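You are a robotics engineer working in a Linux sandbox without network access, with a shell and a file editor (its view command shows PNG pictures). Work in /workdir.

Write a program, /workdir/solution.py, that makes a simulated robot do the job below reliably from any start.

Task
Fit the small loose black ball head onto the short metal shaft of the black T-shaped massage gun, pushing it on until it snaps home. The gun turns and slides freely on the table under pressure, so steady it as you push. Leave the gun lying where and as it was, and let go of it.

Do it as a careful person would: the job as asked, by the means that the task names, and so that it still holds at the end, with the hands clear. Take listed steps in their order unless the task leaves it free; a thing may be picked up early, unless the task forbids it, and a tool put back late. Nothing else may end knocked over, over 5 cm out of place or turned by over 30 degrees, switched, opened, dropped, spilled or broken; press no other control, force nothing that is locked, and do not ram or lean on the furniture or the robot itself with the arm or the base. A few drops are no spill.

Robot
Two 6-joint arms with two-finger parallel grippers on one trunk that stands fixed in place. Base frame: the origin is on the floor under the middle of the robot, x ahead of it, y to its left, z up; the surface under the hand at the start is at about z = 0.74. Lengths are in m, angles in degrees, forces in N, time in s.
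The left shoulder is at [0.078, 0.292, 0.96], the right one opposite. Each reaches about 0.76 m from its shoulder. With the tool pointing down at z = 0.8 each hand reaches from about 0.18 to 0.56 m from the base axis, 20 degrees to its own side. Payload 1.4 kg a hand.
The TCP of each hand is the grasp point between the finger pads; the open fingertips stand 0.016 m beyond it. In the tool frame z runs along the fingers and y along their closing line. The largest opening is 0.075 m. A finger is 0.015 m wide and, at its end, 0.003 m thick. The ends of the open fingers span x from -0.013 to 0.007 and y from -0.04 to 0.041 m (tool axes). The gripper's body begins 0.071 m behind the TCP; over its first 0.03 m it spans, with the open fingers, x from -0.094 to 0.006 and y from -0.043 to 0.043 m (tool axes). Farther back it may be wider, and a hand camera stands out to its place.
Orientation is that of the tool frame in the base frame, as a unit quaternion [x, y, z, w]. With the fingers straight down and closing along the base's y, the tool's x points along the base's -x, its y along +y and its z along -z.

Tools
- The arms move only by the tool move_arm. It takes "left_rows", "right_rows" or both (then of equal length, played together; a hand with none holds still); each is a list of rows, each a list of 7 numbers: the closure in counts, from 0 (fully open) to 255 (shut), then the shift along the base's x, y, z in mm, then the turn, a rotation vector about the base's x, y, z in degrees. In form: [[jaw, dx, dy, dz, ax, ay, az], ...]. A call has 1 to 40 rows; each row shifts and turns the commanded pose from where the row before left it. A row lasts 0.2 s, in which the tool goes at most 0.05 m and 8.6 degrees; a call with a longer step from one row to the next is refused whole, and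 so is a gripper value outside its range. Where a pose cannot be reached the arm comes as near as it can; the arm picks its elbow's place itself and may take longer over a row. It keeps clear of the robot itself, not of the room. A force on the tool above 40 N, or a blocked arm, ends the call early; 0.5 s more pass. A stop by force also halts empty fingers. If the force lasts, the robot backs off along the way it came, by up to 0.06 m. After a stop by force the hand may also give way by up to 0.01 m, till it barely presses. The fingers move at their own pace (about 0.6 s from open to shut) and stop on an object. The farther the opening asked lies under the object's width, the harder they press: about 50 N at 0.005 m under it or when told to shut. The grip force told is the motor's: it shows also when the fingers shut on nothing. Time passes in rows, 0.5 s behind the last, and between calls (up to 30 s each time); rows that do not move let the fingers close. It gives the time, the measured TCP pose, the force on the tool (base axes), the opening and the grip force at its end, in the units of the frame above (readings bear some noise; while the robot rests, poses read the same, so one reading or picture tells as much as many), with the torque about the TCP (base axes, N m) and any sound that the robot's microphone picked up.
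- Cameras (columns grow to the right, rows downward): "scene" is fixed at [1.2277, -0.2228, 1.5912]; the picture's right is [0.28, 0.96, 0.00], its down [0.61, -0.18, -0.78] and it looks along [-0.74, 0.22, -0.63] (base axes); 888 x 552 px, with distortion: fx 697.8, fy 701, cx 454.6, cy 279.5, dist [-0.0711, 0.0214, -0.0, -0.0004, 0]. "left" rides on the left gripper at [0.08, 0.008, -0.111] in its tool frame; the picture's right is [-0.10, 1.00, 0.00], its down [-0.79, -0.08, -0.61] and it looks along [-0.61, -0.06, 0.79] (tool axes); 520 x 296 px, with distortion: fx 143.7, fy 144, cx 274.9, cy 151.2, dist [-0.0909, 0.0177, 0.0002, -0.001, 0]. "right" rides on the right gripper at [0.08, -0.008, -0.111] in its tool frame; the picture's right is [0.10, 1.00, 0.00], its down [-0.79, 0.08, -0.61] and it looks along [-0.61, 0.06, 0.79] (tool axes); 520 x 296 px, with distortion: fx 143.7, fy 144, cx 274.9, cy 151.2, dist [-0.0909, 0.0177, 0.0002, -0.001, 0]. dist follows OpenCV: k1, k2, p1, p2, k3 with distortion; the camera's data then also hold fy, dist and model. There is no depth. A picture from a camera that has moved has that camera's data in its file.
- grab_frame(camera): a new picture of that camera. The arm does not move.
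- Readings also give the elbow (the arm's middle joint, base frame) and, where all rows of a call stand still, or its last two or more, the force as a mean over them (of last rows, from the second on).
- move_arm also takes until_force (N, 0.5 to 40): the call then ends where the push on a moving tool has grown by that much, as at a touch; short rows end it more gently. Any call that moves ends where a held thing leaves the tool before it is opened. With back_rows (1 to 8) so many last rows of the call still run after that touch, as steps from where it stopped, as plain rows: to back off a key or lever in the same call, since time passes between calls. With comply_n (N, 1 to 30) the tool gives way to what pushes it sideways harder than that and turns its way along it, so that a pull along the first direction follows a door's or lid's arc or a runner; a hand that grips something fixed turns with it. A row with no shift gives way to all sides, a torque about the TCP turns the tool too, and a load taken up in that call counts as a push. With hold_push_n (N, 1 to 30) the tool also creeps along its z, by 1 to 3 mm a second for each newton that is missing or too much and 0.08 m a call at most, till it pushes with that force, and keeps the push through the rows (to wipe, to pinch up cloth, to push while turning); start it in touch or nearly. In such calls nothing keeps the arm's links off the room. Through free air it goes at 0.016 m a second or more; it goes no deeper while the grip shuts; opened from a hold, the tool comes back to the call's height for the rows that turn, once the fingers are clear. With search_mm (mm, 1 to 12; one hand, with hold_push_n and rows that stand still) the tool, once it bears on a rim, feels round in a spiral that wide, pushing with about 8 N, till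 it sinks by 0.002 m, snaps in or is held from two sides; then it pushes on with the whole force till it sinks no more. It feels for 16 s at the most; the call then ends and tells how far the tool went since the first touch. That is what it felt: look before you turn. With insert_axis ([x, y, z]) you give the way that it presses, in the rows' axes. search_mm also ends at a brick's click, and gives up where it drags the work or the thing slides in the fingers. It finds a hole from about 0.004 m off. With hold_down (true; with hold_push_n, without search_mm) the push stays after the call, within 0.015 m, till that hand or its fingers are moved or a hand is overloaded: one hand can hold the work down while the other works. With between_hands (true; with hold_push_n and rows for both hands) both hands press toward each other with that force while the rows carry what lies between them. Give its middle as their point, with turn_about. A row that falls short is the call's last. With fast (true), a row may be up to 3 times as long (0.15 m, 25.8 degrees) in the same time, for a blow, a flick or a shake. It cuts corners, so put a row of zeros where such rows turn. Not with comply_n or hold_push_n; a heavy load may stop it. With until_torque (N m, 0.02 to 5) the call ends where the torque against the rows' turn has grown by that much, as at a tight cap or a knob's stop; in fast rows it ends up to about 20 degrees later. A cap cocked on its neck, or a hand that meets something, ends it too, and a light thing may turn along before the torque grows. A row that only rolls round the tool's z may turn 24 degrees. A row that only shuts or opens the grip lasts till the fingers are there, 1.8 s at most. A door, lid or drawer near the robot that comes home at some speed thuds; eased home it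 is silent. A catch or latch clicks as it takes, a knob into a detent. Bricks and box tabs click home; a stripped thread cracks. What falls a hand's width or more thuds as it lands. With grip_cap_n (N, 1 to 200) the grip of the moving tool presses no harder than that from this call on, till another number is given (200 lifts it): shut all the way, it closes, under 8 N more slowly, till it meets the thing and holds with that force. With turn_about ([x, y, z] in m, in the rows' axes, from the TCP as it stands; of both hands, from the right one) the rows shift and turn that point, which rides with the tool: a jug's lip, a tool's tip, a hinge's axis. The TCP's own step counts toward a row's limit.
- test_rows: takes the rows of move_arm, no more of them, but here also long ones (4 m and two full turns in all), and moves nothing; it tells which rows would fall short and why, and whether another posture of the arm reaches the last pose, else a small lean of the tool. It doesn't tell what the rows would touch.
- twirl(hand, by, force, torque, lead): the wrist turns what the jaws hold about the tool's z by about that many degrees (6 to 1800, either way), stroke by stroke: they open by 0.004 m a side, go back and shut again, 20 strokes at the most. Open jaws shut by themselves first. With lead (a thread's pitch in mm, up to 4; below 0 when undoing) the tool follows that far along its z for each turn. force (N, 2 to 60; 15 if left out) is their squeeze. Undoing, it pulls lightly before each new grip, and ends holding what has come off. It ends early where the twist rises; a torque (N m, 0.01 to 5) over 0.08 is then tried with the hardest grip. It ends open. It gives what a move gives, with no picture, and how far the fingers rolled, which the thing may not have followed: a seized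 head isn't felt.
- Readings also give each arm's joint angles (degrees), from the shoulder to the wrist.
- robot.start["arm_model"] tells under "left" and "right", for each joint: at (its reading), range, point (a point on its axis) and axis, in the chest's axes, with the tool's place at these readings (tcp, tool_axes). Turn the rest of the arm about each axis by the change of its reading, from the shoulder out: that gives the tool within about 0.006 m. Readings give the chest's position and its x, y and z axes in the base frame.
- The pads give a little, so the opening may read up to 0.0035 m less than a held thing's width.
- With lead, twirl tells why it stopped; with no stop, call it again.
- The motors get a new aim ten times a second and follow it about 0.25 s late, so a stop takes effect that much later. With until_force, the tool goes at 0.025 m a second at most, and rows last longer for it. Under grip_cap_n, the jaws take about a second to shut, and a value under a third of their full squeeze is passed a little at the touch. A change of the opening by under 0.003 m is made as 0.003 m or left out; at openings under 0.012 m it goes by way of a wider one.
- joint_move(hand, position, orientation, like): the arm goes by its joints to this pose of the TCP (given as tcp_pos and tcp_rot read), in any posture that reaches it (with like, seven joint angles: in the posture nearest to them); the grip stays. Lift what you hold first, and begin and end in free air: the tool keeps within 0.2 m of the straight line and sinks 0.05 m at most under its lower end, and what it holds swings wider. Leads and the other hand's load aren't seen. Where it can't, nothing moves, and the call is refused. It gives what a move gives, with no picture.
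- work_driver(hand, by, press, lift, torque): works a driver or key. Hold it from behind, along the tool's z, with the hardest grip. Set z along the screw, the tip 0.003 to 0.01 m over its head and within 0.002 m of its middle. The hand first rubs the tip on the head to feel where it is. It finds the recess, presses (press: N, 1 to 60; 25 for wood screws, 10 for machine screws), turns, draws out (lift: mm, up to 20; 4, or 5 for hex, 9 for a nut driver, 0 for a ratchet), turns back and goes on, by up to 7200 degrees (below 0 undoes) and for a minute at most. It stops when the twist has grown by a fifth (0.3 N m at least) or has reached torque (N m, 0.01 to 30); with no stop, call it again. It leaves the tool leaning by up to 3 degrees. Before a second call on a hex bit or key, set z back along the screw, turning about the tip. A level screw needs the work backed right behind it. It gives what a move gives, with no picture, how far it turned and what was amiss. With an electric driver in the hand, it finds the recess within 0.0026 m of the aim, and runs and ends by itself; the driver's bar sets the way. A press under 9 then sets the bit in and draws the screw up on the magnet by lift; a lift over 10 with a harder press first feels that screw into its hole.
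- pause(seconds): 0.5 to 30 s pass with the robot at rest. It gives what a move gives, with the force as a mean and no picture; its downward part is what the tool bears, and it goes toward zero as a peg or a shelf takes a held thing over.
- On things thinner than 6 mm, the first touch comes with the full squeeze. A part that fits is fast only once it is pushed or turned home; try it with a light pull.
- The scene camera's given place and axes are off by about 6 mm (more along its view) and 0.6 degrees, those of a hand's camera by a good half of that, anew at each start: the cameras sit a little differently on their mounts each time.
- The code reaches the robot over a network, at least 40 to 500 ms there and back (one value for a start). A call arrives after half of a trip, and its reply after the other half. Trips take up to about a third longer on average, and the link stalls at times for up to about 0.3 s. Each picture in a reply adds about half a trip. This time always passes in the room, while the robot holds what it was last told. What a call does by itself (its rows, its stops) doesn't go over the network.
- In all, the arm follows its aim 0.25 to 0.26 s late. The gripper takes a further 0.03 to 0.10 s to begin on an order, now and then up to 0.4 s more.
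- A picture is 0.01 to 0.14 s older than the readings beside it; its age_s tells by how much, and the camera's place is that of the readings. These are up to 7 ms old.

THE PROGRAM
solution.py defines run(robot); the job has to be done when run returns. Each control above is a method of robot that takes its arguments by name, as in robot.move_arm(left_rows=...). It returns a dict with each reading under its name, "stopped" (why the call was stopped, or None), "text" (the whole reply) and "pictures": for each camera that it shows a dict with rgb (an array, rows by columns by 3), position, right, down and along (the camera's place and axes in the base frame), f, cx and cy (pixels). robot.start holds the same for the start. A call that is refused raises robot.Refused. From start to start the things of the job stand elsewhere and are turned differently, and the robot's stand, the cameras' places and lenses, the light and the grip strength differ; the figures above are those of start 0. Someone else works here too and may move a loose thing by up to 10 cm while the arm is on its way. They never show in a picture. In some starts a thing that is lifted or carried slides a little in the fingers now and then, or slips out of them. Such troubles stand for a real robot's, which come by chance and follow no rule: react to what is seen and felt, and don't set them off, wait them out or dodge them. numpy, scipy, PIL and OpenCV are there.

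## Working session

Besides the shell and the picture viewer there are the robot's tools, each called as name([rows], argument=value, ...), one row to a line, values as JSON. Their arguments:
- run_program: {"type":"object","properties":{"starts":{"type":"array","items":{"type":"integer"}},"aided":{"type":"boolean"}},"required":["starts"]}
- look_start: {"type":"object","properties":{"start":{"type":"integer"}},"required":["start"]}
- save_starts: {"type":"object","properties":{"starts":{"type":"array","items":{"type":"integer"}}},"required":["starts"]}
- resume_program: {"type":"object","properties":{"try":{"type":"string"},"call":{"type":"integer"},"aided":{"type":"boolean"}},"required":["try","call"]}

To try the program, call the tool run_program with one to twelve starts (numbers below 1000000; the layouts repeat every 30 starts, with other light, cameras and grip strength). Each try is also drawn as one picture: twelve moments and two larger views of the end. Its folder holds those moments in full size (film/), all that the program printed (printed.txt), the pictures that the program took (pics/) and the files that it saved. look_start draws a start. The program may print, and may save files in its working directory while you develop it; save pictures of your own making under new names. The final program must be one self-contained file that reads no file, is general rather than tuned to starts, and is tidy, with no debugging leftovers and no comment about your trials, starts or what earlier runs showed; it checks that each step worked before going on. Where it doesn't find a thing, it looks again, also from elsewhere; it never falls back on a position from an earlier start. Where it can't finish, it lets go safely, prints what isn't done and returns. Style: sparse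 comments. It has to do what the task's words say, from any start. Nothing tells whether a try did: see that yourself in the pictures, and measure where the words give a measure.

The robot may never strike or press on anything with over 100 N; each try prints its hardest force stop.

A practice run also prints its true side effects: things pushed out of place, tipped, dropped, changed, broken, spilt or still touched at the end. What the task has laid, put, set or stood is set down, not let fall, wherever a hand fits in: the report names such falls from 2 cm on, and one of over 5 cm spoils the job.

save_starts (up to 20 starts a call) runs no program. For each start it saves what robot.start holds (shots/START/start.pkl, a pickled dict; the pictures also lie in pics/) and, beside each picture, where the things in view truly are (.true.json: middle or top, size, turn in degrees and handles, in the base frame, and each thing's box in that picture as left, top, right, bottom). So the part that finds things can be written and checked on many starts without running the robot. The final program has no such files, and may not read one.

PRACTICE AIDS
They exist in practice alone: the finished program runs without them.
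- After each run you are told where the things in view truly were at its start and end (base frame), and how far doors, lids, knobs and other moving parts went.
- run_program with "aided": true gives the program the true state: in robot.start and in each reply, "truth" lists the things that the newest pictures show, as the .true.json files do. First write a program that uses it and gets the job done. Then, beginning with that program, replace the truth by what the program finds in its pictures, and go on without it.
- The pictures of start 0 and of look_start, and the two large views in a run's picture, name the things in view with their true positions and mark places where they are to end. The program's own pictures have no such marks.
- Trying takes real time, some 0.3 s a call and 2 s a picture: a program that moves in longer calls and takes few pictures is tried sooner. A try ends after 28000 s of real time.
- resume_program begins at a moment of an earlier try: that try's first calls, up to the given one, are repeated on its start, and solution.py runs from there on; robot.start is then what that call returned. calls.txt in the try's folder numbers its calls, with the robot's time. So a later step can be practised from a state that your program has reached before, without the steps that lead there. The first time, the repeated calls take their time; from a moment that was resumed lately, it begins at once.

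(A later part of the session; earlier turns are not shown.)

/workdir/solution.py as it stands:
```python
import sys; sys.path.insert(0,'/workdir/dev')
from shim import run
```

```bash
cd /workdir; ls; ls dev; wc -l dev/p1.py dev/p2.py dev/p3.py dev/shim.py; cat dev/build.sh; cat dev/p1.py
```

```text
dev
pics
runs
shots
solution.py
start0
__pycache__
balls.png
build.sh
crop.py
ex1.py
fing.py
fitgun.py
guns.png
kin.py
kin0.py
logs.py
ls.py
m0.png
m1.png
m2.png
m3.png
overlay.py
p1.py
p2.py
p3.py
plan0.py
plot.py
sheet.py
shim.py
sol.py
sum.py
t1.py
t2.py
t3.py
t4.py
trk0.pkl
trk1.pkl
trk10.pkl
trk11.pkl
trk12.pkl
trk13.pkl
trk14.pkl
trk15.pkl
trk16.pkl
trk17.pkl
trk18.pkl
trk19.pkl
trk2.pkl
trk20.pkl
trk21.pkl
trk22.pkl
trk23.pkl
trk24.pkl
trk25.pkl
trk26.pkl
trk27.pkl
trk28.pkl
trk29.pkl
trk3.pkl
trk4.pkl
trk5.pkl
trk6.pkl
trk7.pkl
trk8.pkl
trk9.pkl
v.png
vis0.py
xp.py
  551 dev/p1.py
  160 dev/p2.py
  244 dev/p3.py
   67 dev/shim.py
 1022 total
cd /workdir; cat dev/p1.py dev/p2.py dev/p3.py > dev/sol.py
if [ "$1" = final ]; then cp dev/sol.py solution.py; else printf "import sys; sys.path.insert(0,'/workdir/dev')\nfrom shim import run\n" > solution.py; fi
"""Fit the loose ball head onto the shaft of the massage gun.

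One hand steadies the gun where it lies while the other picks the ball up, keeps it the same way up
and pushes it on. Lengths are in m, forces in N and angles in rad.
"""
import cv2
import numpy as np
from scipy.ndimage import map_coordinates, maximum_filter
from scipy.spatial.distance import cdist
from scipy.spatial.transform import Rotation

HANDS = ("left", "right")
OTHER = {"left": "right", "right": "left"}
UP = np.array([0.0, 0.0, 1.0])
DEG = np.pi / 180
TABLE = 0.74

# Gun frame: origin in the middle of the barrel's front face, x along the shaft, z up.
# A cylinder is (one end, other end, radius).
BARREL = (np.array([-0.105, 0, 0]), np.zeros(3), 0.021)
HANDLE = (np.array([-0.06, 0, 0]), np.array([-0.06, -0.115, 0]), 0.018)
SHAFT = (np.zeros(3), np.array([0.013, 0, 0]), 0.004)
GUN_MIDDLE = np.array([-0.056, -0.035, 0])
SEAT = np.array([0.028, 0, 0.0005])
BALL_RADIUS = 0.015


class Trouble(Exception):
    """A step did not work."""


def unit(v):
    return v / np.linalg.norm(v, axis=-1, keepdims=True)


def dot(a, b):
    return (a * b).sum(-1)


def size(v):
    return np.linalg.norm(v, axis=-1)


def rot(vector):
    return cv2.Rodrigues(np.asarray(vector, float))[0]


def rotvec(matrix):
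    return Rotation.from_matrix(matrix).as_rotvec()


def turn(angle):
    return Rotation.from_rotvec(np.multiply.outer(angle, UP)).as_matrix()


def grid(*axes):
    return np.stack(np.meshgrid(*axes, indexing="ij"), -1).reshape(-1, len(axes)).astype(float)


# ---------------------------------------------------------------- arms

# Joints: swing, shoulder, elbow, wrist pitch, wrist yaw, roll.
ARM_BASE = {"left": np.array([0.06, 0.3, 0.96]), "right": np.array([0.06, -0.3, 0.96])}
SHOULDER_OFFSET, UPPER_ARM, FOREARM, WRIST_LINK = 0.02, 0.264, 0.2523, 0.074
FOREARM_KINK = 13.76 * DEG
WRIST_IN_TOOL = np.array([-0.044, 0, -0.1663])
JOINT_MIN = np.array([-140, -88, 12, -88, -78, -118]) * DEG
JOINT_MAX = np.array([140, 118, 149, 88, 78, 118]) * DEG
STIFFNESS = np.array([80.0, 80, 80, 10, 10, 10])
BEAM_CORNER = np.array([0.16, 0.87])

# Tool frame; a finger's y counts outward from its pad.
FINGER_SPHERES = np.array([
    [-0.003, 0.002, 0.009, 0.007], [-0.004, 0.004, -0.004, 0.010], [-0.008, 0.009, -0.022, 0.014],
    [-0.010, 0.012, -0.040, 0.016], [-0.036, 0.010, -0.040, 0.014], [-0.012, 0.016, -0.062, 0.018],
    [-0.045, 0.016, -0.062, 0.018], [-0.078, 0.016, -0.062, 0.018]])
PALM_SPHERES = np.array([
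    [-0.02, 0.022, -0.084, 0.026], [-0.02, -0.022, -0.084, 0.026], [-0.07, 0.022, -0.084, 0.026],
    [-0.07, -0.022, -0.084, 0.026], [-0.044, 0, -0.12, 0.034], [-0.044, 0, -0.166, 0.04],
    [0.01, 0, -0.114, 0.013], [0.04, 0, -0.116, 0.013], [0.062, 0, -0.118, 0.016], [0.087, 0, -0.12, 0.024]])
FINGER_CORNERS = np.array([
    [0.006, 0, 0.016], [0.006, 0.003, 0.016], [-0.005, 0, 0.016], [-0.005, 0.003, 0.016],
    [0.006, 0, -0.07], [0.006, 0.036, -0.06], [-0.075, 0, -0.065], [-0.075, 0.02, -0.065]])
FINGER_INNER_EDGE = np.array([[-0.001, 0, 0.0156], [-0.0056, 0, 0.0136], [-0.0085, 0, 0.0107], [-0.018, 0, -0.0006]])
FINGER_OUTER_EDGE = np.array([[0.005, 0.0044, 0.0075], [0.005, 0.0077, -0.0079], [0.005, 0.0155, -0.0267]])
FINGER_PARTS = 2 * len(FINGER_SPHERES)


def inverse(hand, position, axes):
    """Joint angles for tool poses, NaN where out of reach."""
    wrist = position + axes @ WRIST_IN_TOOL - ARM_BASE[hand]
    swing = np.arctan2(wrist[..., 1], wrist[..., 0])
    ahead = np.stack([np.cos(swing), np.sin(swing), 0 * swing], -1)
    across = np.cross(UP, ahead)
    x, z = axes[..., 0], axes[..., 2]
    slope = np.arctan2(z[..., 2], dot(z, ahead))
    slope = np.where(slope > np.pi / 2, slope - 2 * np.pi, slope)
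    x0 = np.cross(across, np.cos(slope)[..., None] * ahead + np.sin(slope)[..., None] * UP)
    out = dot(wrist, ahead) - SHOULDER_OFFSET - WRIST_LINK * np.cos(slope)
    high = wrist[..., 2] - WRIST_LINK * np.sin(slope)
    cosine = (out ** 2 + high ** 2 - UPPER_ARM ** 2 - FOREARM ** 2) / (2 * UPPER_ARM * FOREARM)
    bend = np.arccos(np.where(abs(cosine) <= 1, cosine, np.nan))
    rise = np.arctan2(high, out) + np.arctan2(FOREARM * np.sin(bend), UPPER_ARM + FOREARM * np.cos(bend))
    return np.stack([swing, np.pi / 2 - rise, bend, rise - bend - FOREARM_KINK - slope,
                     np.arcsin(np.clip(dot(z, across), -1, 1)), np.arctan2(dot(x, np.cross(z, x0)), dot(x, x0))], -1)


def chain(hand, joints):
    """Tool position and axes, and a point on each joint's axis with its direction."""
    swing, shoulder, bend, pitch, yaw, roll = np.moveaxis(joints[..., None], -2, 0)
    ahead = np.cos(swing) * [1, 0, 0] + np.sin(swing) * [0, 1, 0]
    across = np.cross(UP, ahead)
    points = [ARM_BASE[hand] + 0 * ahead, ARM_BASE[hand] + SHOULDER_OFFSET * ahead]
    slope = np.pi / 2
    for length, angle in ((UPPER_ARM, shoulder), (FOREARM, bend), (WRIST_LINK, pitch + FOREARM_KINK)):
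        slope = slope - angle
        link = np.cos(slope) * ahead + np.sin(slope) * UP
        points.append(points[-1] + length * link)
    z = np.cos(yaw) * link + np.sin(yaw) * across
    x0 = np.cross(across, link)
    x = np.cos(roll) * x0 + np.sin(roll) * np.cross(z, x0)
    axes = np.stack([x, np.cross(z, x), z], -1)
    directions = np.stack([UP + 0 * z, across, across, across, -x0, z], -2)
    return points[-1] - axes @ WRIST_IN_TOOL, axes, np.stack(points + points[-1:], -2), directions


def forward(hand, joints):
    return chain(hand, joints)[:2]


def jacobian(hand, joints):
    position, _, points, directions = chain(hand, joints)
    return np.cross(directions, position - points).T


def joint_margin(joints):
    return np.nan_to_num(np.minimum(joints - JOINT_MIN, JOINT_MAX - joints).min(-1), nan=-1.0)


def finger(points, side, gap):
    return (points[:, :3] + [0, gap / 2, 0]) * [1, side, 1]


def arm_spheres(hand, joints, gap):
    """Centres and radii of spheres that cover an arm, the fingers first."""
    position, axes, points, directions = chain(hand, joints)
    local = np.vstack([finger(FINGER_SPHERES, 1, gap), finger(FINGER_SPHERES, -1, gap), PALM_SPHERES[:, :3]])
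    shoulder, elbow, pitch, wrist = (points[..., i, :] for i in (1, 2, 3, 4))
    motor = directions[..., 4, :]
    links = [wrist + 0.065 * motor, pitch, (pitch + wrist) / 2 + 0.03 * motor]
    links += [elbow + (pitch - elbow) * k + 0.02 * UP for k in (0, 0.25, 0.5, 0.75)]
    links += [shoulder + (elbow - shoulder) * k for k in (0.3, 0.55, 0.8)]
    centres = np.concatenate([position[..., None, :] + local @ np.swapaxes(axes, -1, -2), np.stack(links, -2)], -2)
    return centres, np.r_[FINGER_SPHERES[:, 3], FINGER_SPHERES[:, 3], PALM_SPHERES[:, 3], 0.042, 0.048, 0.04, [0.045] * 7]


# ---------------------------------------------------------------- outlines

def cylinder_distance(points, cylinder):
    a, b, radius = cylinder
    length, axis = size(b - a), unit(b - a)
    along = (points - a) @ axis
    beside = size(points - a - along[..., None] * axis) - radius
    beyond = abs(along - length / 2) - length / 2
    return np.minimum(np.maximum(beside, beyond), 0) + np.hypot(np.maximum(beside, 0), np.maximum(beyond, 0))


def gun_distance(points, gun):
    local = (points - gun[0]) @ gun[1]
    return np.minimum(cylinder_distance(local, BARREL), cylinder_distance(local, HANDLE))


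def sight_meets(eye, points, cylinder):
    a, b, radius = cylinder
    length, axis = size(b - a), unit(b - a)
    ray, origin = points - eye, eye - a
    flat_ray, flat_origin = ray - np.outer(ray @ axis, axis), origin - (origin @ axis) * axis
    square, half = dot(flat_ray, flat_ray), flat_ray @ flat_origin
    root = np.sqrt(np.maximum(half ** 2 - square * (flat_origin @ flat_origin - radius ** 2), 0))
    ends = np.sort(np.outer([-origin @ axis, length - origin @ axis], 1 / (ray @ axis + 1e-12)), 0)
    return np.maximum((-half - root) / square, ends[0]) < np.minimum((-half + root) / square, ends[1])


def circle(axis, count):
    u = unit(np.cross(axis, [0.3, 0.5, 0.8]))
    angle = np.arange(count) * 2 * np.pi / count
    return np.outer(np.cos(angle), u) + np.outer(np.sin(angle), np.cross(axis, u))


def gun_outline(eye):
    """Points of the gun's silhouette as seen from eye, and their outward normals."""
    points, normals = [], []
    for a, b, radius in (BARREL, HANDLE):
        axis = unit(b - a)
        toward = eye - a - ((eye - a) @ axis) * axis
        sine = min(radius / size(toward), 1)
        for side in (1, -1):
            normal = sine * unit(toward) + side * np.sqrt(1 - sine ** 2) * np.cross(axis, unit(toward))
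            points.append(a + np.outer(np.linspace(0.03, 0.97, 32), b - a) + radius * normal)
            normals.append(np.tile(normal, (32, 1)))
        ring = circle(axis, 44)
        for end in (a, b):
            points.append(end + radius * ring)
            normal = unit(np.cross(np.cross(axis, ring), points[-1] - eye))
            normals.append(normal * np.sign(dot(normal, points[-1] - (a + b) / 2))[:, None])
    points, normals = np.vstack(points), np.vstack(normals)
    hidden = np.any([sight_meets(eye, points + step * normals, part) for step in (0.0002, 0.003)
                     for part in (BARREL, HANDLE, SHAFT[:2] + (0.005,))], 0)
    return points[~hidden], normals[~hidden]


def ball_outline(eye):
    sine = BALL_RADIUS / size(eye)
    normals = sine * unit(eye) + np.sqrt(1 - sine ** 2) * circle(unit(eye), 48)
    return BALL_RADIUS * normals, normals


def finger_outline(eye, gap):
    points, normals = [], []
    for side in (1, -1):
        for edge, outward in ((FINGER_INNER_EDGE, -side), (FINGER_OUTER_EDGE, side)):
            corners = finger(edge, side, gap)
            for a, b in zip(corners, corners[1:]):
                count = int(size(b - a) / 0.002)
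                points.append(a + np.outer((np.arange(count) + 0.5) / count, b - a))
                normal = unit(np.cross(b - a, points[-1] - eye))
                normals.append(normal * np.sign(normal[:, 1:2]) * outward)
    return np.vstack(points), np.vstack(normals)


BLOB = np.vstack([np.sin(a) * UP + np.cos(a) * circle(UP, 12) for a in np.linspace(-1.4, 1.4, 7)])


# ---------------------------------------------------------------- seeing

class View:
    """A picture with its lens."""

    def __init__(self, picture):
        self.rgb = np.asarray(picture["rgb"])
        self.grey = self.rgb.astype(np.float32).mean(2) + 8
        self.tone = np.log(cv2.GaussianBlur(self.grey, (0, 0), 0.7))
        self.position = np.array(picture["position"], float)
        self.axes = Rotation.from_matrix(np.array([picture[k] for k in ("right", "down", "along")]).T).as_matrix()
        self.focal = np.array([picture["f"], picture.get("fy", picture["f"])])
        self.centre = np.array([picture["cx"], picture["cy"]])
        self.distortion = np.array(picture.get("dist", np.zeros(5)), float)

    def project(self, points, eye, axes):
        local = (points - eye) @ axes
        depth = np.maximum(local[..., 2], 0.004)
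        x, y = local[..., 0] / depth, local[..., 1] / depth
        k1, k2, p1, p2, k3 = self.distortion
        r2 = np.minimum(x * x + y * y, 8)
        radial = 1 + r2 * (k1 + r2 * (k2 + r2 * k3))
        return np.stack([x * radial + 2 * p1 * x * y + p2 * (r2 + 2 * x * x),
                         y * radial + 2 * p2 * x * y + p1 * (r2 + 2 * y * y)], -1) * self.focal + self.centre

    def sample(self, image, pixels):
        index = np.clip(np.rint(pixels), 0, np.array(image.shape[::-1]) - 1).astype(int)
        return image[index[..., 1], index[..., 0]]

    def edges(self, pixels, normals, reach):
        """How far along each normal a dark thing gives way to the bright table, and whether it clearly does."""
        steps = np.arange(-reach - 2.5, reach + 2.6, 0.25)
        line = pixels[:, None] + normals[:, None] * steps[:, None]
        profile = map_coordinates(self.grey, [line[..., 1], line[..., 0]], order=1, mode="nearest")
        slope = (profile[:, 14:-6] - profile[:, 6:-14]) / np.sqrt(profile[:, 14:-6])
        peak = slope.argmax(1)
        window = np.take_along_axis(profile, peak[:, None] + np.arange(21), 1)
        dark, bright = window[:, :3].mean(1), window[:, -3:].mean(1)
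        share = np.clip((window - dark[:, None]) / np.maximum(bright - dark, 1)[:, None], -0.2, 1.2)
        offset = steps[peak + 10] + 0.25 * (10.5 - share.sum(1))
        steep = share[:, 15] - share[:, 5] > 0.55
        return offset, (bright > 1.5 * dark) & steep & (abs(offset) < reach)


GUN, BALL = slice(0, 6), slice(6, 9)
POSE_ERROR = {"scene": slice(9, 15), "left": slice(15, 21), "right": slice(21, 27)}
MOUNT_ERROR = {"left": slice(27, 30), "right": slice(30, 33)}
EDGE_BIAS = {"scene": 33, "left": 34, "right": 35}
HAND_SPREAD = np.r_[[0.005] * 3, [3 * DEG] * 3]
LOOSE = {"gun": (GUN, np.array([0.05, 0.05, 0.0004, 0.005, 0.003, 0.4])), "ball": (BALL, np.array([0.05, 0.05, 0.0002]))}


class Tracker:
    """Kalman filter over the gun, the ball and the errors of arms and cameras, fed by outline edges.

    The gun is its middle with roll, pitch and yaw; the ball is in the carrier's tool frame while it is carried.
    """

    def __init__(self, start):
        self.state = np.zeros(36)
        self.cov = np.diag(np.r_[LOOSE["gun"][1], LOOSE["ball"][1], [0.008] * 3, [0.6 * DEG] * 3,
                                 HAND_SPREAD, HAND_SPREAD, [0.003] * 6, [0.3] * 3] ** 2)
        self.known, self.gripped, self.carrier = set(), set(), None
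        self.read, self.gap, self.mount = {}, {}, {}
        self.follow(start)
        for hand in HANDS:
            view, (position, axes) = View(start["pictures"][hand]), self.read[hand]
            self.mount[hand] = (view.position - position) @ axes, axes.T @ view.axes

    def frame(self, thing, state=None):
        """Position and axes of the gun, the ball or a hand's tool."""
        state = self.state if state is None else state
        if thing == "gun":
            axes = rot(state[5] * UP) @ rot([state[3], state[4], 0])
            return state[:3] - axes @ GUN_MIDDLE, axes
        if thing == "ball":
            position, axes = self.frame(self.carrier, state) if self.carrier else (np.zeros(3), np.eye(3))
            return position + axes @ state[BALL], np.eye(3)
        position, axes = self.read[thing]
        error = state[POSE_ERROR[thing]]
        return position + error[:3], rot(error[3:]) @ axes

    def ball_on_gun(self):
        origin, axes = self.frame("gun")
        return (self.frame("ball")[0] - origin) @ axes

    def as_read(self, hand, position, axes):
        error = self.state[POSE_ERROR[hand]]
        return position - error[:3], rot(-error[3:]) @ axes

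    def joints(self, hand):
        return inverse(hand, *self.read[hand])

    def follow(self, reply):
        for hand in HANDS:
            self.gap[hand] = reply[hand + "_finger_gap"]
            self.moved_to(hand, np.array(reply[hand + "_tcp_pos"]), Rotation.from_quat(reply[hand + "_tcp_rot"]).as_matrix())

    def moved_to(self, hand, position, axes):
        before = self.read.get(hand, (position, axes))
        shift, angle = size(position - before[0]), size(rotvec(axes @ before[1].T))
        drift = np.repeat([size([0.0001, 0.02 * shift, 0.008 * angle]), size([0.0005, 0.1 * shift, 0.04 * angle])], 3)
        drift = np.minimum(drift, 0.95 * HAND_SPREAD)
        keep = np.ones(len(self.state))
        keep[POSE_ERROR[hand]] = np.sqrt(1 - (drift / HAND_SPREAD) ** 2)
        self.state, self.cov = self.state * keep, self.cov * np.outer(keep, keep)
        self.loosen(POSE_ERROR[hand], drift)
        self.read[hand] = position, axes

    def loosen(self, part, spread):
        self.cov[part, part] += np.diag(np.square(spread))

    def reset(self, part, value, spread):
        self.state[part] = value
        self.cov[part, :] = self.cov[:, part] = 0
        self.loosen(part, spread)

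    def take_ball(self, hand):
        def in_tool(state):
            position, axes = self.frame(hand, state)
            return np.r_[state[GUN], (state[BALL] - position) @ axes, state[BALL.stop:]]
        slope = derivative(in_tool, self.state)
        self.state, self.cov, self.carrier = in_tool(self.state), slope @ self.cov @ slope.T, hand
        self.loosen(BALL, [0.0007] * 3)
        self.reset(slice(7, 8), 0, [0.0003])
        self.gripped.add("ball")

    def free_ball(self, position, spread):
        self.carrier = None
        self.gripped.discard("ball")
        self.reset(BALL, position, spread)

    def eye(self, camera, view, state):
        if camera == "scene":
            error = state[POSE_ERROR[camera]]
            return view.position + error[:3], rot(error[3:]) @ view.axes
        position, axes = self.frame(camera, state)
        return position + axes @ (self.mount[camera][0] + state[MOUNT_ERROR[camera]]), axes @ self.mount[camera][1]

    def outline(self, thing, eye, state):
        origin, axes = self.frame(thing, state)
        eye = (eye - origin) @ axes
        if thing in HANDS:
            return finger_outline(eye, self.gap[thing])
        return gun_outline(eye) if thing == "gun" else ball_outline(eye)

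    def placed(self, thing, points, state):
        origin, axes = self.frame(thing, state)
        return origin + points @ axes.T

    def cover(self, camera, view, state):
        """The pixels that each known thing and each arm takes up."""
        bodies = {}
        if "gun" in self.known:
            bodies["gun"] = [self.placed("gun", np.vstack([end + r * circle(unit(b - a), 24) for end in (a, (a + b) / 2, b)]), state)
                             for a, b, r in (BARREL, HANDLE, SHAFT)]
        if "ball" in self.known:
            bodies["ball"] = [self.placed("ball", BALL_RADIUS * BLOB, state)]
        eye, axes = self.eye(camera, view, state)
        for hand in HANDS:
            centres, radii = arm_spheres(hand, self.joints(hand), self.gap[hand])
            centres = self.placed(hand, (centres - self.read[hand][0]) @ self.read[hand][1], state)
            bodies[hand] = [self.placed(hand, finger(FINGER_CORNERS, side, self.gap[hand]), state) for side in (1, -1)]
            bodies[hand] += [centre + radius * BLOB for centre, radius in zip(centres[FINGER_PARTS:], radii[FINGER_PARTS:])
                             if (centre - eye) @ axes[:, 2] > 0.6 * radius]
        masks = {thing: np.zeros(view.grey.shape, np.uint8) for thing in bodies}
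        for thing, clouds in bodies.items():
            for cloud in clouds:
                cloud = cloud[(cloud - eye) @ axes[:, 2] > 0.004]
                if len(cloud):
                    cv2.fillConvexPoly(masks[thing], cv2.convexHull(np.rint(view.project(cloud, eye, axes)).astype(np.int32)), 1)
        return masks

    @staticmethod
    def open_to_view(masks, but=None):
        free = ~np.any([mask for thing, mask in masks.items() if thing != but], 0)
        free[:3] = free[-3:] = free[:, :3] = free[:, -3:] = False
        return free

    def match(self, camera, view, thing, state, free, shifts):
        """For each shift of a thing, how well a dark-on-bright outline fits there (1 at best) and how much of it shows."""
        eye, axes = self.eye(camera, view, state)
        points, normals = self.outline(thing, eye, state)
        depth, skip = {"gun": (0.008, 4), "ball": (0.005, 3)}.get(thing, (0.002, 1))
        inner, outer = (view.project(self.placed(thing, (points + k * normals)[::skip], state) + shifts[:, None], eye, axes)
                        for k in (-depth, depth))
        shown = view.sample(free, inner) & view.sample(free, outer)
        contrast = np.clip((view.sample(view.tone, outer) - view.sample(view.tone, inner)) / 0.3 - 1, -1, 1)
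        return (contrast * shown).sum(1) / np.maximum(shown.sum(1), 1), shown.mean(1)

    def search(self, camera, view, thing, state, free):
        """The state with a loose thing put where the picture shows it on the table, or None."""
        known = thing in self.known
        middle = state[LOOSE[thing][0]][:2] if known else np.array([0.45, 0.05])
        step, span = (0.008 if thing == "gun" else 0.003), (0.14 if known else 0.3)
        shifts = grid(np.arange(-span, span, step), np.arange(-span, span, step) * 1.2, [0])
        yaws = [0] if thing == "ball" else state[5] + DEG * (np.arange(-40, 41, 8) if known else np.arange(0, 360, 10))
        best, found = 0.45, None
        for yaw in yaws:
            trial = state.copy()
            trial[LOOSE[thing][0]] = [*middle, TABLE + 0.0203, 0.02, 0, yaw] if thing == "gun" else [*middle, TABLE + BALL_RADIUS]
            fit, shown = self.match(camera, view, thing, trial, free, shifts)
            score = np.where((fit > 0.6) & (shown > 0.45), fit * np.sqrt(shown), 0) - 0.3 * size(shifts)
            if score.max() > best:
                best, found = score.max(), trial
                trial[LOOSE[thing][0]][:3] += shifts[score.argmax()]
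        return found

    def calibrate(self, hand, picture):
        """Find how a hand's camera sits from the open fingers in its picture."""
        view, state = View(picture), self.state.copy()
        shifts = grid(*[np.arange(-0.009, 0.0091, 0.001)] * 3)
        free = self.open_to_view(self.cover(hand, view, state), hand)
        fit, _ = self.match(hand, view, hand, state, free, shifts @ self.frame(hand)[1].T)
        state[MOUNT_ERROR[hand]] -= shifts[(fit - 10 * size(shifts)).argmax()]
        self.state, self.cov = self.fit(hand, view, [hand], state, 3)[:2]

    def fit(self, camera, view, things, state, reach):
        """Refine a state against the edges; also gives its clash with the belief and the share of each outline found."""
        masks = self.cover(camera, view, state)
        free = {thing: self.open_to_view(masks, thing) for thing in things}
        prior = np.linalg.inv(self.cov)
        for reach in np.geomspace(reach, 1.5, 5):
            eye = self.eye(camera, view, state)
            outlines = {thing: self.outline(thing, eye[0], state) for thing in things}

            def pixels(state, out=0.0):
                points = [self.placed(thing, points + out * normals, state) for thing, (points, normals) in outlines.items()]
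                return view.project(np.vstack(points), *self.eye(camera, view, state))
            at = pixels(state)
            normals = unit(pixels(state, 0.001) - at + 1e-9)
            at = at + state[EDGE_BIAS[camera]] * normals
            offset, clear = view.edges(at, normals, reach)
            owner = np.concatenate([[thing] * len(outlines[thing][0]) for thing in things])
            shown = np.zeros(len(at), bool)
            for thing in things:
                shown |= (owner == thing) & np.all([view.sample(free[thing], at + k * normals) for k in (-2, 1, 4)], 0)
            slope = derivative(lambda state: dot(pixels(state), normals) + state[EDGE_BIAS[camera]], state)
            step = np.zeros(len(state))
            for scale in np.geomspace(reach, max(reach / 4, 0.4), 4):
                weight = (clear & shown) / (1 + ((offset - slope @ step) / scale) ** 2) ** 2 / 0.5 ** 2
                information = prior + slope.T @ (slope * weight[:, None])
                step = np.linalg.solve(information, slope.T @ (weight * offset) - prior @ (state - self.state))
            state = state + step
        good = clear & shown & (abs(offset - slope @ step) < 0.8)
        found = {thing: (good[owner == thing].mean(), shown[owner == thing].mean()) for thing in things}
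        return state, np.linalg.inv(information), (state - self.state) @ prior @ (state - self.state), found

    def see(self, camera, picture):
        """Take in a picture; tells for the gun and the ball whether each is "seen", "missing" or "hidden"."""
        view = View(picture)
        if camera in HANDS:
            axes = view.axes @ self.mount[camera][1].T
            self.moved_to(camera, view.position - axes @ self.mount[camera][0], axes)
        self.loosen(GUN, [0.0001] * 3 + [0.001] * 3)
        self.loosen(BALL, [0.0001] * 3)
        guess, shifted, things = self.state.copy(), [], []
        for thing, (part, spread) in LOOSE.items():
            masks = self.cover(camera, view, guess)
            free = self.open_to_view(masks, thing)
            if thing in self.known:
                fit, shown = self.match(camera, view, thing, guess, free, np.zeros((1, 3)))
                if thing in self.gripped or (fit[0] > 0.6 and shown[0] > 0.2):
                    things.append(thing)
                    continue
            found = self.search(camera, view, thing, guess, free)
            if found is not None:
                guess = found
                things.append(thing)
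                shifted.append(thing)
                if thing not in self.known:
                    self.reset(part, guess[part], spread)
                    self.known.add(thing)
        shares = {}
        if things:
            outlined = things + [camera] * (camera in HANDS and self.gap[camera] > 0.07)
            state, cov, clash, shares = self.fit(camera, view, outlined, guess, 6)
            for thing in sorted(things, key=lambda thing: -size((guess - self.state)[LOOSE[thing][0]][:2])):
                if clash > 30 and thing not in self.gripped:
                    self.reset(LOOSE[thing][0], guess[LOOSE[thing][0]], LOOSE[thing][1])
                    state, cov, clash, shares = self.fit(camera, view, outlined, guess, 6)
            self.state, self.cov = state, cov
            self.last = clash, shares, shifted
        report = {}
        for thing in LOOSE:
            good, shown = shares.get(thing, (0, 1))
            report[thing] = "seen" if good > max(0.1, 0.45 * shown) else "missing" if shown > 0.3 else "hidden"
        return report

    def clutter(self, pictures):
        """Heights of whatever else stands on the table, by carving out all that some picture shows as bare table."""
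        cells = grid(*CLUTTER_AXES, TABLE + np.arange(0.008, 0.3, 0.015))
        near = np.minimum(gun_distance(cells, self.frame("gun")), size(cells - self.frame("ball")[0]) - BALL_RADIUS) < 0.025
        busy, bare = np.zeros(len(cells), bool), near | (cells[:, 0] < 0.3)
        for camera, picture in pictures.items():
            view = View(picture)
            eye, axes = self.eye(camera, view, self.state)
            free = cv2.erode(self.open_to_view(self.cover(camera, view, self.state)).astype(np.uint8), np.ones((7, 7))) > 0
            pixels = view.project(cells, eye, axes)
            shown = view.sample(free, pixels) & ((cells - eye) @ axes[:, 2] > 0.05)
            middle = shown & (cells[:, 2] < TABLE + 0.01) & (size(cells[:, :2] - [0.42, 0]) < 0.2)
            if middle.any():
                level = np.percentile(view.sample(view.grey, pixels[middle]), 70)
                other = (view.grey < 0.5 * level) | (np.ptp(view.rgb, axis=2) > 0.3 * view.grey)
                other = cv2.morphologyEx(other.astype(np.uint8), cv2.MORPH_OPEN, np.ones((3, 3)))
                other = view.sample(cv2.morphologyEx(other, cv2.MORPH_CLOSE, np.ones((9, 9))), pixels) > 0
                busy |= shown & other
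                bare |= shown & ~other
        filled = (busy & ~bare).reshape(len(CLUTTER_AXES[0]), len(CLUTTER_AXES[1]), -1)
        return 0.015 * cv2.medianBlur(np.cumprod(filled, 2).sum(2).astype(np.uint8), 3)


CLUTTER_AXES = np.arange(0.1, 0.9, 0.01), np.arange(-0.55, 0.6, 0.01)


def derivative(function, state):
    base = function(state)
    return np.stack([(function(state + step) - base) / 1e-6 for step in 1e-6 * np.eye(len(state))], -1)
```

```bash
cd /workdir; cat dev/p2.py
```

```text
# ---------------------------------------------------------------- planning

OPEN, BALL_GAP, LOOSE_GAP = 0.075, 0.028, 0.05
BALL_IN_TOOL = np.array([-0.001, 0, 0.006])
GUN_IN_TOOL = np.array([0, 0, 0.006])
HOVER = 0.06
APPROACH = np.array([0.025, 0, 0.045])
# Grips on the gun: x, y, heading of the hand's camera side in degrees, and how poorly each takes the push.
GUN_GRIPS = np.array([[-0.093, 0, 0, 0.3], [-0.093, 0, 180, 0.3], [-0.06, -0.042, 90, 0], [-0.06, -0.058, 90, 0.3],
                      [-0.06, -0.07, 270, 0.8], [-0.06, -0.088, 270, 1.3]])


def tilted(lean, side):
    """Axes of a tool that points down with its camera toward +x, leant that way and tipped sideways (degrees)."""
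    return Rotation.from_euler("YX", np.c_[lean, 180 + side], degrees=True).as_matrix()


def shortfall(value, least, enough):
    """0 where a clearance is ample, rising to 1 where it is just bearable, infinite below that."""
    return np.where(value >= least, (np.maximum(enough - value, 0) / (enough - least)) ** 2, np.inf)


def separation(a, b):
    """Clearance between each posture in a and each in b, both given as (centres, radii)."""
    flat = b[0].reshape(-1, 3)
    return np.array([((cdist(centres, flat) - a[1][:, None]).min(0).reshape(-1, len(b[1])) - b[1]).min(1)
                     for centres in a[0].reshape(-1, len(a[1]), 3)])


class Planner:
    def __init__(self, tracker, clutter):
        self.tracker = tracker
        self.clutter = maximum_filter(clutter, footprint=size(grid(range(-4, 5), range(-4, 5))).reshape(9, 9) < 4.3)

    def room(self, centres, radii):
        """Each sphere's clearance from the table, the gun, the robot's beam and the clutter."""
        gun = gun_distance(centres, self.tracker.frame("gun")) - radii
        table = centres[..., 2] - radii - TABLE
        beam = size(np.maximum(centres[..., ::2] - BEAM_CORNER, 0)) - radii
        cell = [np.clip(np.searchsorted(axis, centres[..., i]), 0, len(axis) - 1) for i, axis in enumerate(CLUTTER_AXES)]
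        heights = self.clutter[cell[0], cell[1]]
        return table, gun, beam, np.where(heights > 0, table - heights, 1)

    def rate(self, hand, positions, axes, gap, above):
        """Joints at and `above` tool poses, and their costs."""
        joints, raised = inverse(hand, positions, axes), inverse(hand, positions + above, axes)
        cost = shortfall(np.minimum(joint_margin(joints), joint_margin(raised)), 4 * DEG, 22 * DEG)
        centres, radii = arm_spheres(hand, np.nan_to_num(joints), gap)
        table, gun, beam, clutter = self.room(centres, radii)
        cost += shortfall(table[:, FINGER_PARTS:].min(1), 0.008, 0.025) + 0.5 * shortfall(table.min(1), 0.001, 0.005)
        cost += 0.5 * shortfall(gun.min(1), 0.002, 0.008) + shortfall(beam.min(1), 0.015, 0.04)
        cost += np.clip(0.5 - clutter[:, 2:].min(1) / 0.02, 0, 1.5)
        return np.nan_to_num(joints), np.nan_to_num(raised), cost

    def holds(self, hand):
        """Ways to grip the gun: tool poses in the gun frame, spheres and costs."""
        index, lean, side = grid(range(len(GUN_GRIPS)), range(-30, 46, 5), range(-16, 17, 8)).T
        grips = GUN_GRIPS[index.astype(int)]
        axes = turn(grips[:, 2] * DEG) @ tilted(lean, side)
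        positions = grips[:, :3] * [1, 1, 0] - axes @ GUN_IN_TOOL
        origin, gun = self.tracker.frame("gun")
        joints, _, cost = self.rate(hand, origin + positions @ gun.T, gun @ axes, OPEN - 0.01, HOVER * UP)
        return positions, axes, arm_spheres(hand, joints, 0.045), cost + grips[:, 3] + (lean / 70) ** 2 + (side / 30) ** 2

    def fits(self, hand, tilts):
        """Ways to bring the ball to the shaft with one of these tilts: their index, joints, axes in the gun frame, spheres, costs."""
        index, heading = grid(range(len(tilts)), range(0, 360, 6)).T
        index = index.astype(int)
        axes = turn(heading * DEG) @ tilts[index]
        skew = np.arctan2(abs(axes[:, 0, 1]), abs(axes[:, 1, 1]))
        index, axes, skew = (values[skew < 37 * DEG] for values in (index, axes, skew))
        origin, gun = self.tracker.frame("gun")
        joints, raised, cost = self.rate(hand, origin + (SEAT - axes @ BALL_IN_TOOL) @ gun.T, gun @ axes, BALL_GAP, gun @ APPROACH)
        centres, radii = arm_spheres(hand, np.stack([joints, raised], 1), BALL_GAP)
        spheres = centres.reshape(len(joints), -1, 3), np.r_[radii, radii]
        blind = axes[:, 0, 0] > 0
        return index, joints, axes, spheres, cost + 1.0 * blind + (skew / (45 * DEG)) ** 2 + 0.3 * (1 + axes[:, 2, 2]) + 15 * axes[:, 2, 1] ** 2

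    def picks(self, hand, tilts):
        """Ways to pick the ball up, a row of headings for each tilt: joints, axes and costs."""
        axes = (turn(np.arange(0, 360, 10) * DEG) @ tilts[:, None]).reshape(-1, 3, 3)
        joints, _, cost = self.rate(hand, self.tracker.frame("ball")[0] - axes @ BALL_IN_TOOL, axes, OPEN - 0.01, HOVER * UP)
        return joints.reshape(len(tilts), -1, 6), axes.reshape(len(tilts), -1, 3, 3), cost.reshape(len(tilts), -1)

    def plan(self, carriers=HANDS, held=None):
        """The best postures for both hands; `held` gives the tool's axes at the pick if the ball is already in hand."""
        best = {"cost": np.inf}
        tilts = tilted(*grid(range(-30, 46, 5), (-8, 0, 8)).T) if held is None else held[None]
        for carrier in carriers:
            positions, hold_axes, hold_spheres, hold_cost = self.holds(OTHER[carrier])
            tilt, joints, fit_axes, fit_spheres, fit_cost = self.fits(carrier, tilts)
            if held is None:
                pick_joints, pick_axes, pick_cost = self.picks(carrier, tilts)
                pick_cost = 0.7 * pick_cost[tilt] + 0.1 * (pick_joints[tilt, :, 5] - joints[:, 5:]) ** 2
                fit_cost = fit_cost + pick_cost.min(1)
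            for i in np.argsort(hold_cost):
                hopeful = np.flatnonzero(fit_cost + hold_cost[i] < best["cost"])
                if not len(hopeful):
                    break
                apart = separation((hold_spheres[0][i], hold_spheres[1]), (fit_spheres[0][hopeful], fit_spheres[1]))[0]
                cost = hold_cost[i] + fit_cost[hopeful] + 2 * shortfall(apart, 0.012, 0.05)
                j = hopeful[cost.argmin()]
                if cost.min() < best["cost"]:
                    best = {"cost": cost.min(), "carrier": carrier, "hold": (positions[i], hold_axes[i]), "fit": fit_axes[j],
                            "pick": pick_axes[tilt[j], pick_cost[j].argmin()] if held is None else held, "apart": apart[cost.argmin()]}
        if np.isinf(best["cost"]):
            raise Trouble("no posture lets both hands work on the gun")
        return best

    def spheres(self, hand, joints):
        return arm_spheres(hand, joints, self.tracker.gap[hand])

    def way(self, hand, start, goal, other):
        """Cost and corners of the best path between two postures, with the other arm at the joints `other`."""
        ends = forward(hand, np.array([start, goal]))
        home = unit(ARM_BASE[hand] * [1, 1.3, 0] - ends[0] * [1, 1, 0])
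        paths = [np.array([start, goal])]
        for lift, back, forth in grid((0, 0.04, 0.09, 0.15), (0, 0.06, 0.14), (0, 0.06, 0.14))[1:]:
            shifted = inverse(hand, ends[0] + lift * UP + home * [[back], [forth]], ends[1])
            paths += [np.array([start, *shifted, goal]), np.array([start, shifted.mean(0), goal])]
        best = np.inf, None
        for path in paths:
            length = size(np.diff(forward(hand, path)[0], axis=0)).sum()
            if joint_margin(path[1:]).min() < 2 * DEG or not length < best[0]:
                continue
            centres, radii = self.spheres(hand, np.vstack([np.linspace(a, b, 48 // (len(path) - 1)) for a, b in zip(path, path[1:])]))
            table, gun, beam, clutter = (values.min(1) for values in self.room(centres, radii))
            arm = separation(self.spheres(OTHER[hand], other), (centres, radii))[0]
            lack = [np.max(min(enough, *values[[0, -1]]) - values) for values, enough in
                    ((table, 0.04), (gun, 0.025), (beam, 0.03), (arm, 0.045), (clutter, 0.025))]
            cost = length + 20 * sum(lack[:4]) + 5 * lack[4]
            if cost < best[0] and arm.min() > min(0.012, arm[0] - 0.003) and min(table.min(), gun.min(), beam.min()) > -0.005:
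                best = cost, path
        return best

    def passage(self, hand, start, goal, target, other):
        """Paths that bring a hand to `goal` on its way to `target`, the other arm making room first if it has to."""
        swing = 1 if hand == "right" else -1
        position, axes = forward(OTHER[hand], other)
        inward = unit((ARM_BASE[OTHER[hand]] - position) * [1, 1, 0])
        offsets = grid((0, 0.04, 0.1, 0.16), (0, 0.05, 0.1, 0.15), np.arange(0, 1.3, 0.15))
        asides = inverse(OTHER[hand], position + np.outer(offsets[:, 0], UP) + np.outer(offsets[:, 1], inward), axes + np.zeros((len(offsets), 1, 1)))
        asides[:, 0] += swing * offsets[:, 2]
        asides = np.vstack([other, asides[1:][joint_margin(asides[1:]) > 3 * DEG]])
        spheres = self.spheres(OTHER[hand], asides)
        apart = separation(self.spheres(hand, np.array([goal, target])), spheres).min(0)
        _, gun, beam, clutter = (values.min(1) for values in self.room(*spheres))
        costs = size(forward(OTHER[hand], asides)[0] - position) + shortfall(apart, 0.012, 0.06)
        costs[1:] += 0.05 + (shortfall(np.minimum(gun, beam), 0.015, 0.04) + np.clip(1 - clutter / 0.03, 0, 2))[1:]
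        best = np.inf, None
        for i in np.argsort(costs)[:12]:
            if costs[i] + size(forward(hand, goal)[0] - forward(hand, start)[0]) < best[0]:
                first, second = self.way(OTHER[hand], other, asides[i], start) if i else (0, None), self.way(hand, start, goal, asides[i])
                if costs[i] + 0.3 * first[0] + second[0] < best[0]:
                    best = costs[i] + 0.3 * first[0] + second[0], [(OTHER[hand], first[1])] * bool(i) + [(hand, second[1])]
        if best[1] is None:
            raise Trouble(f"no clear way for the {hand} arm")
        return best[1]
```

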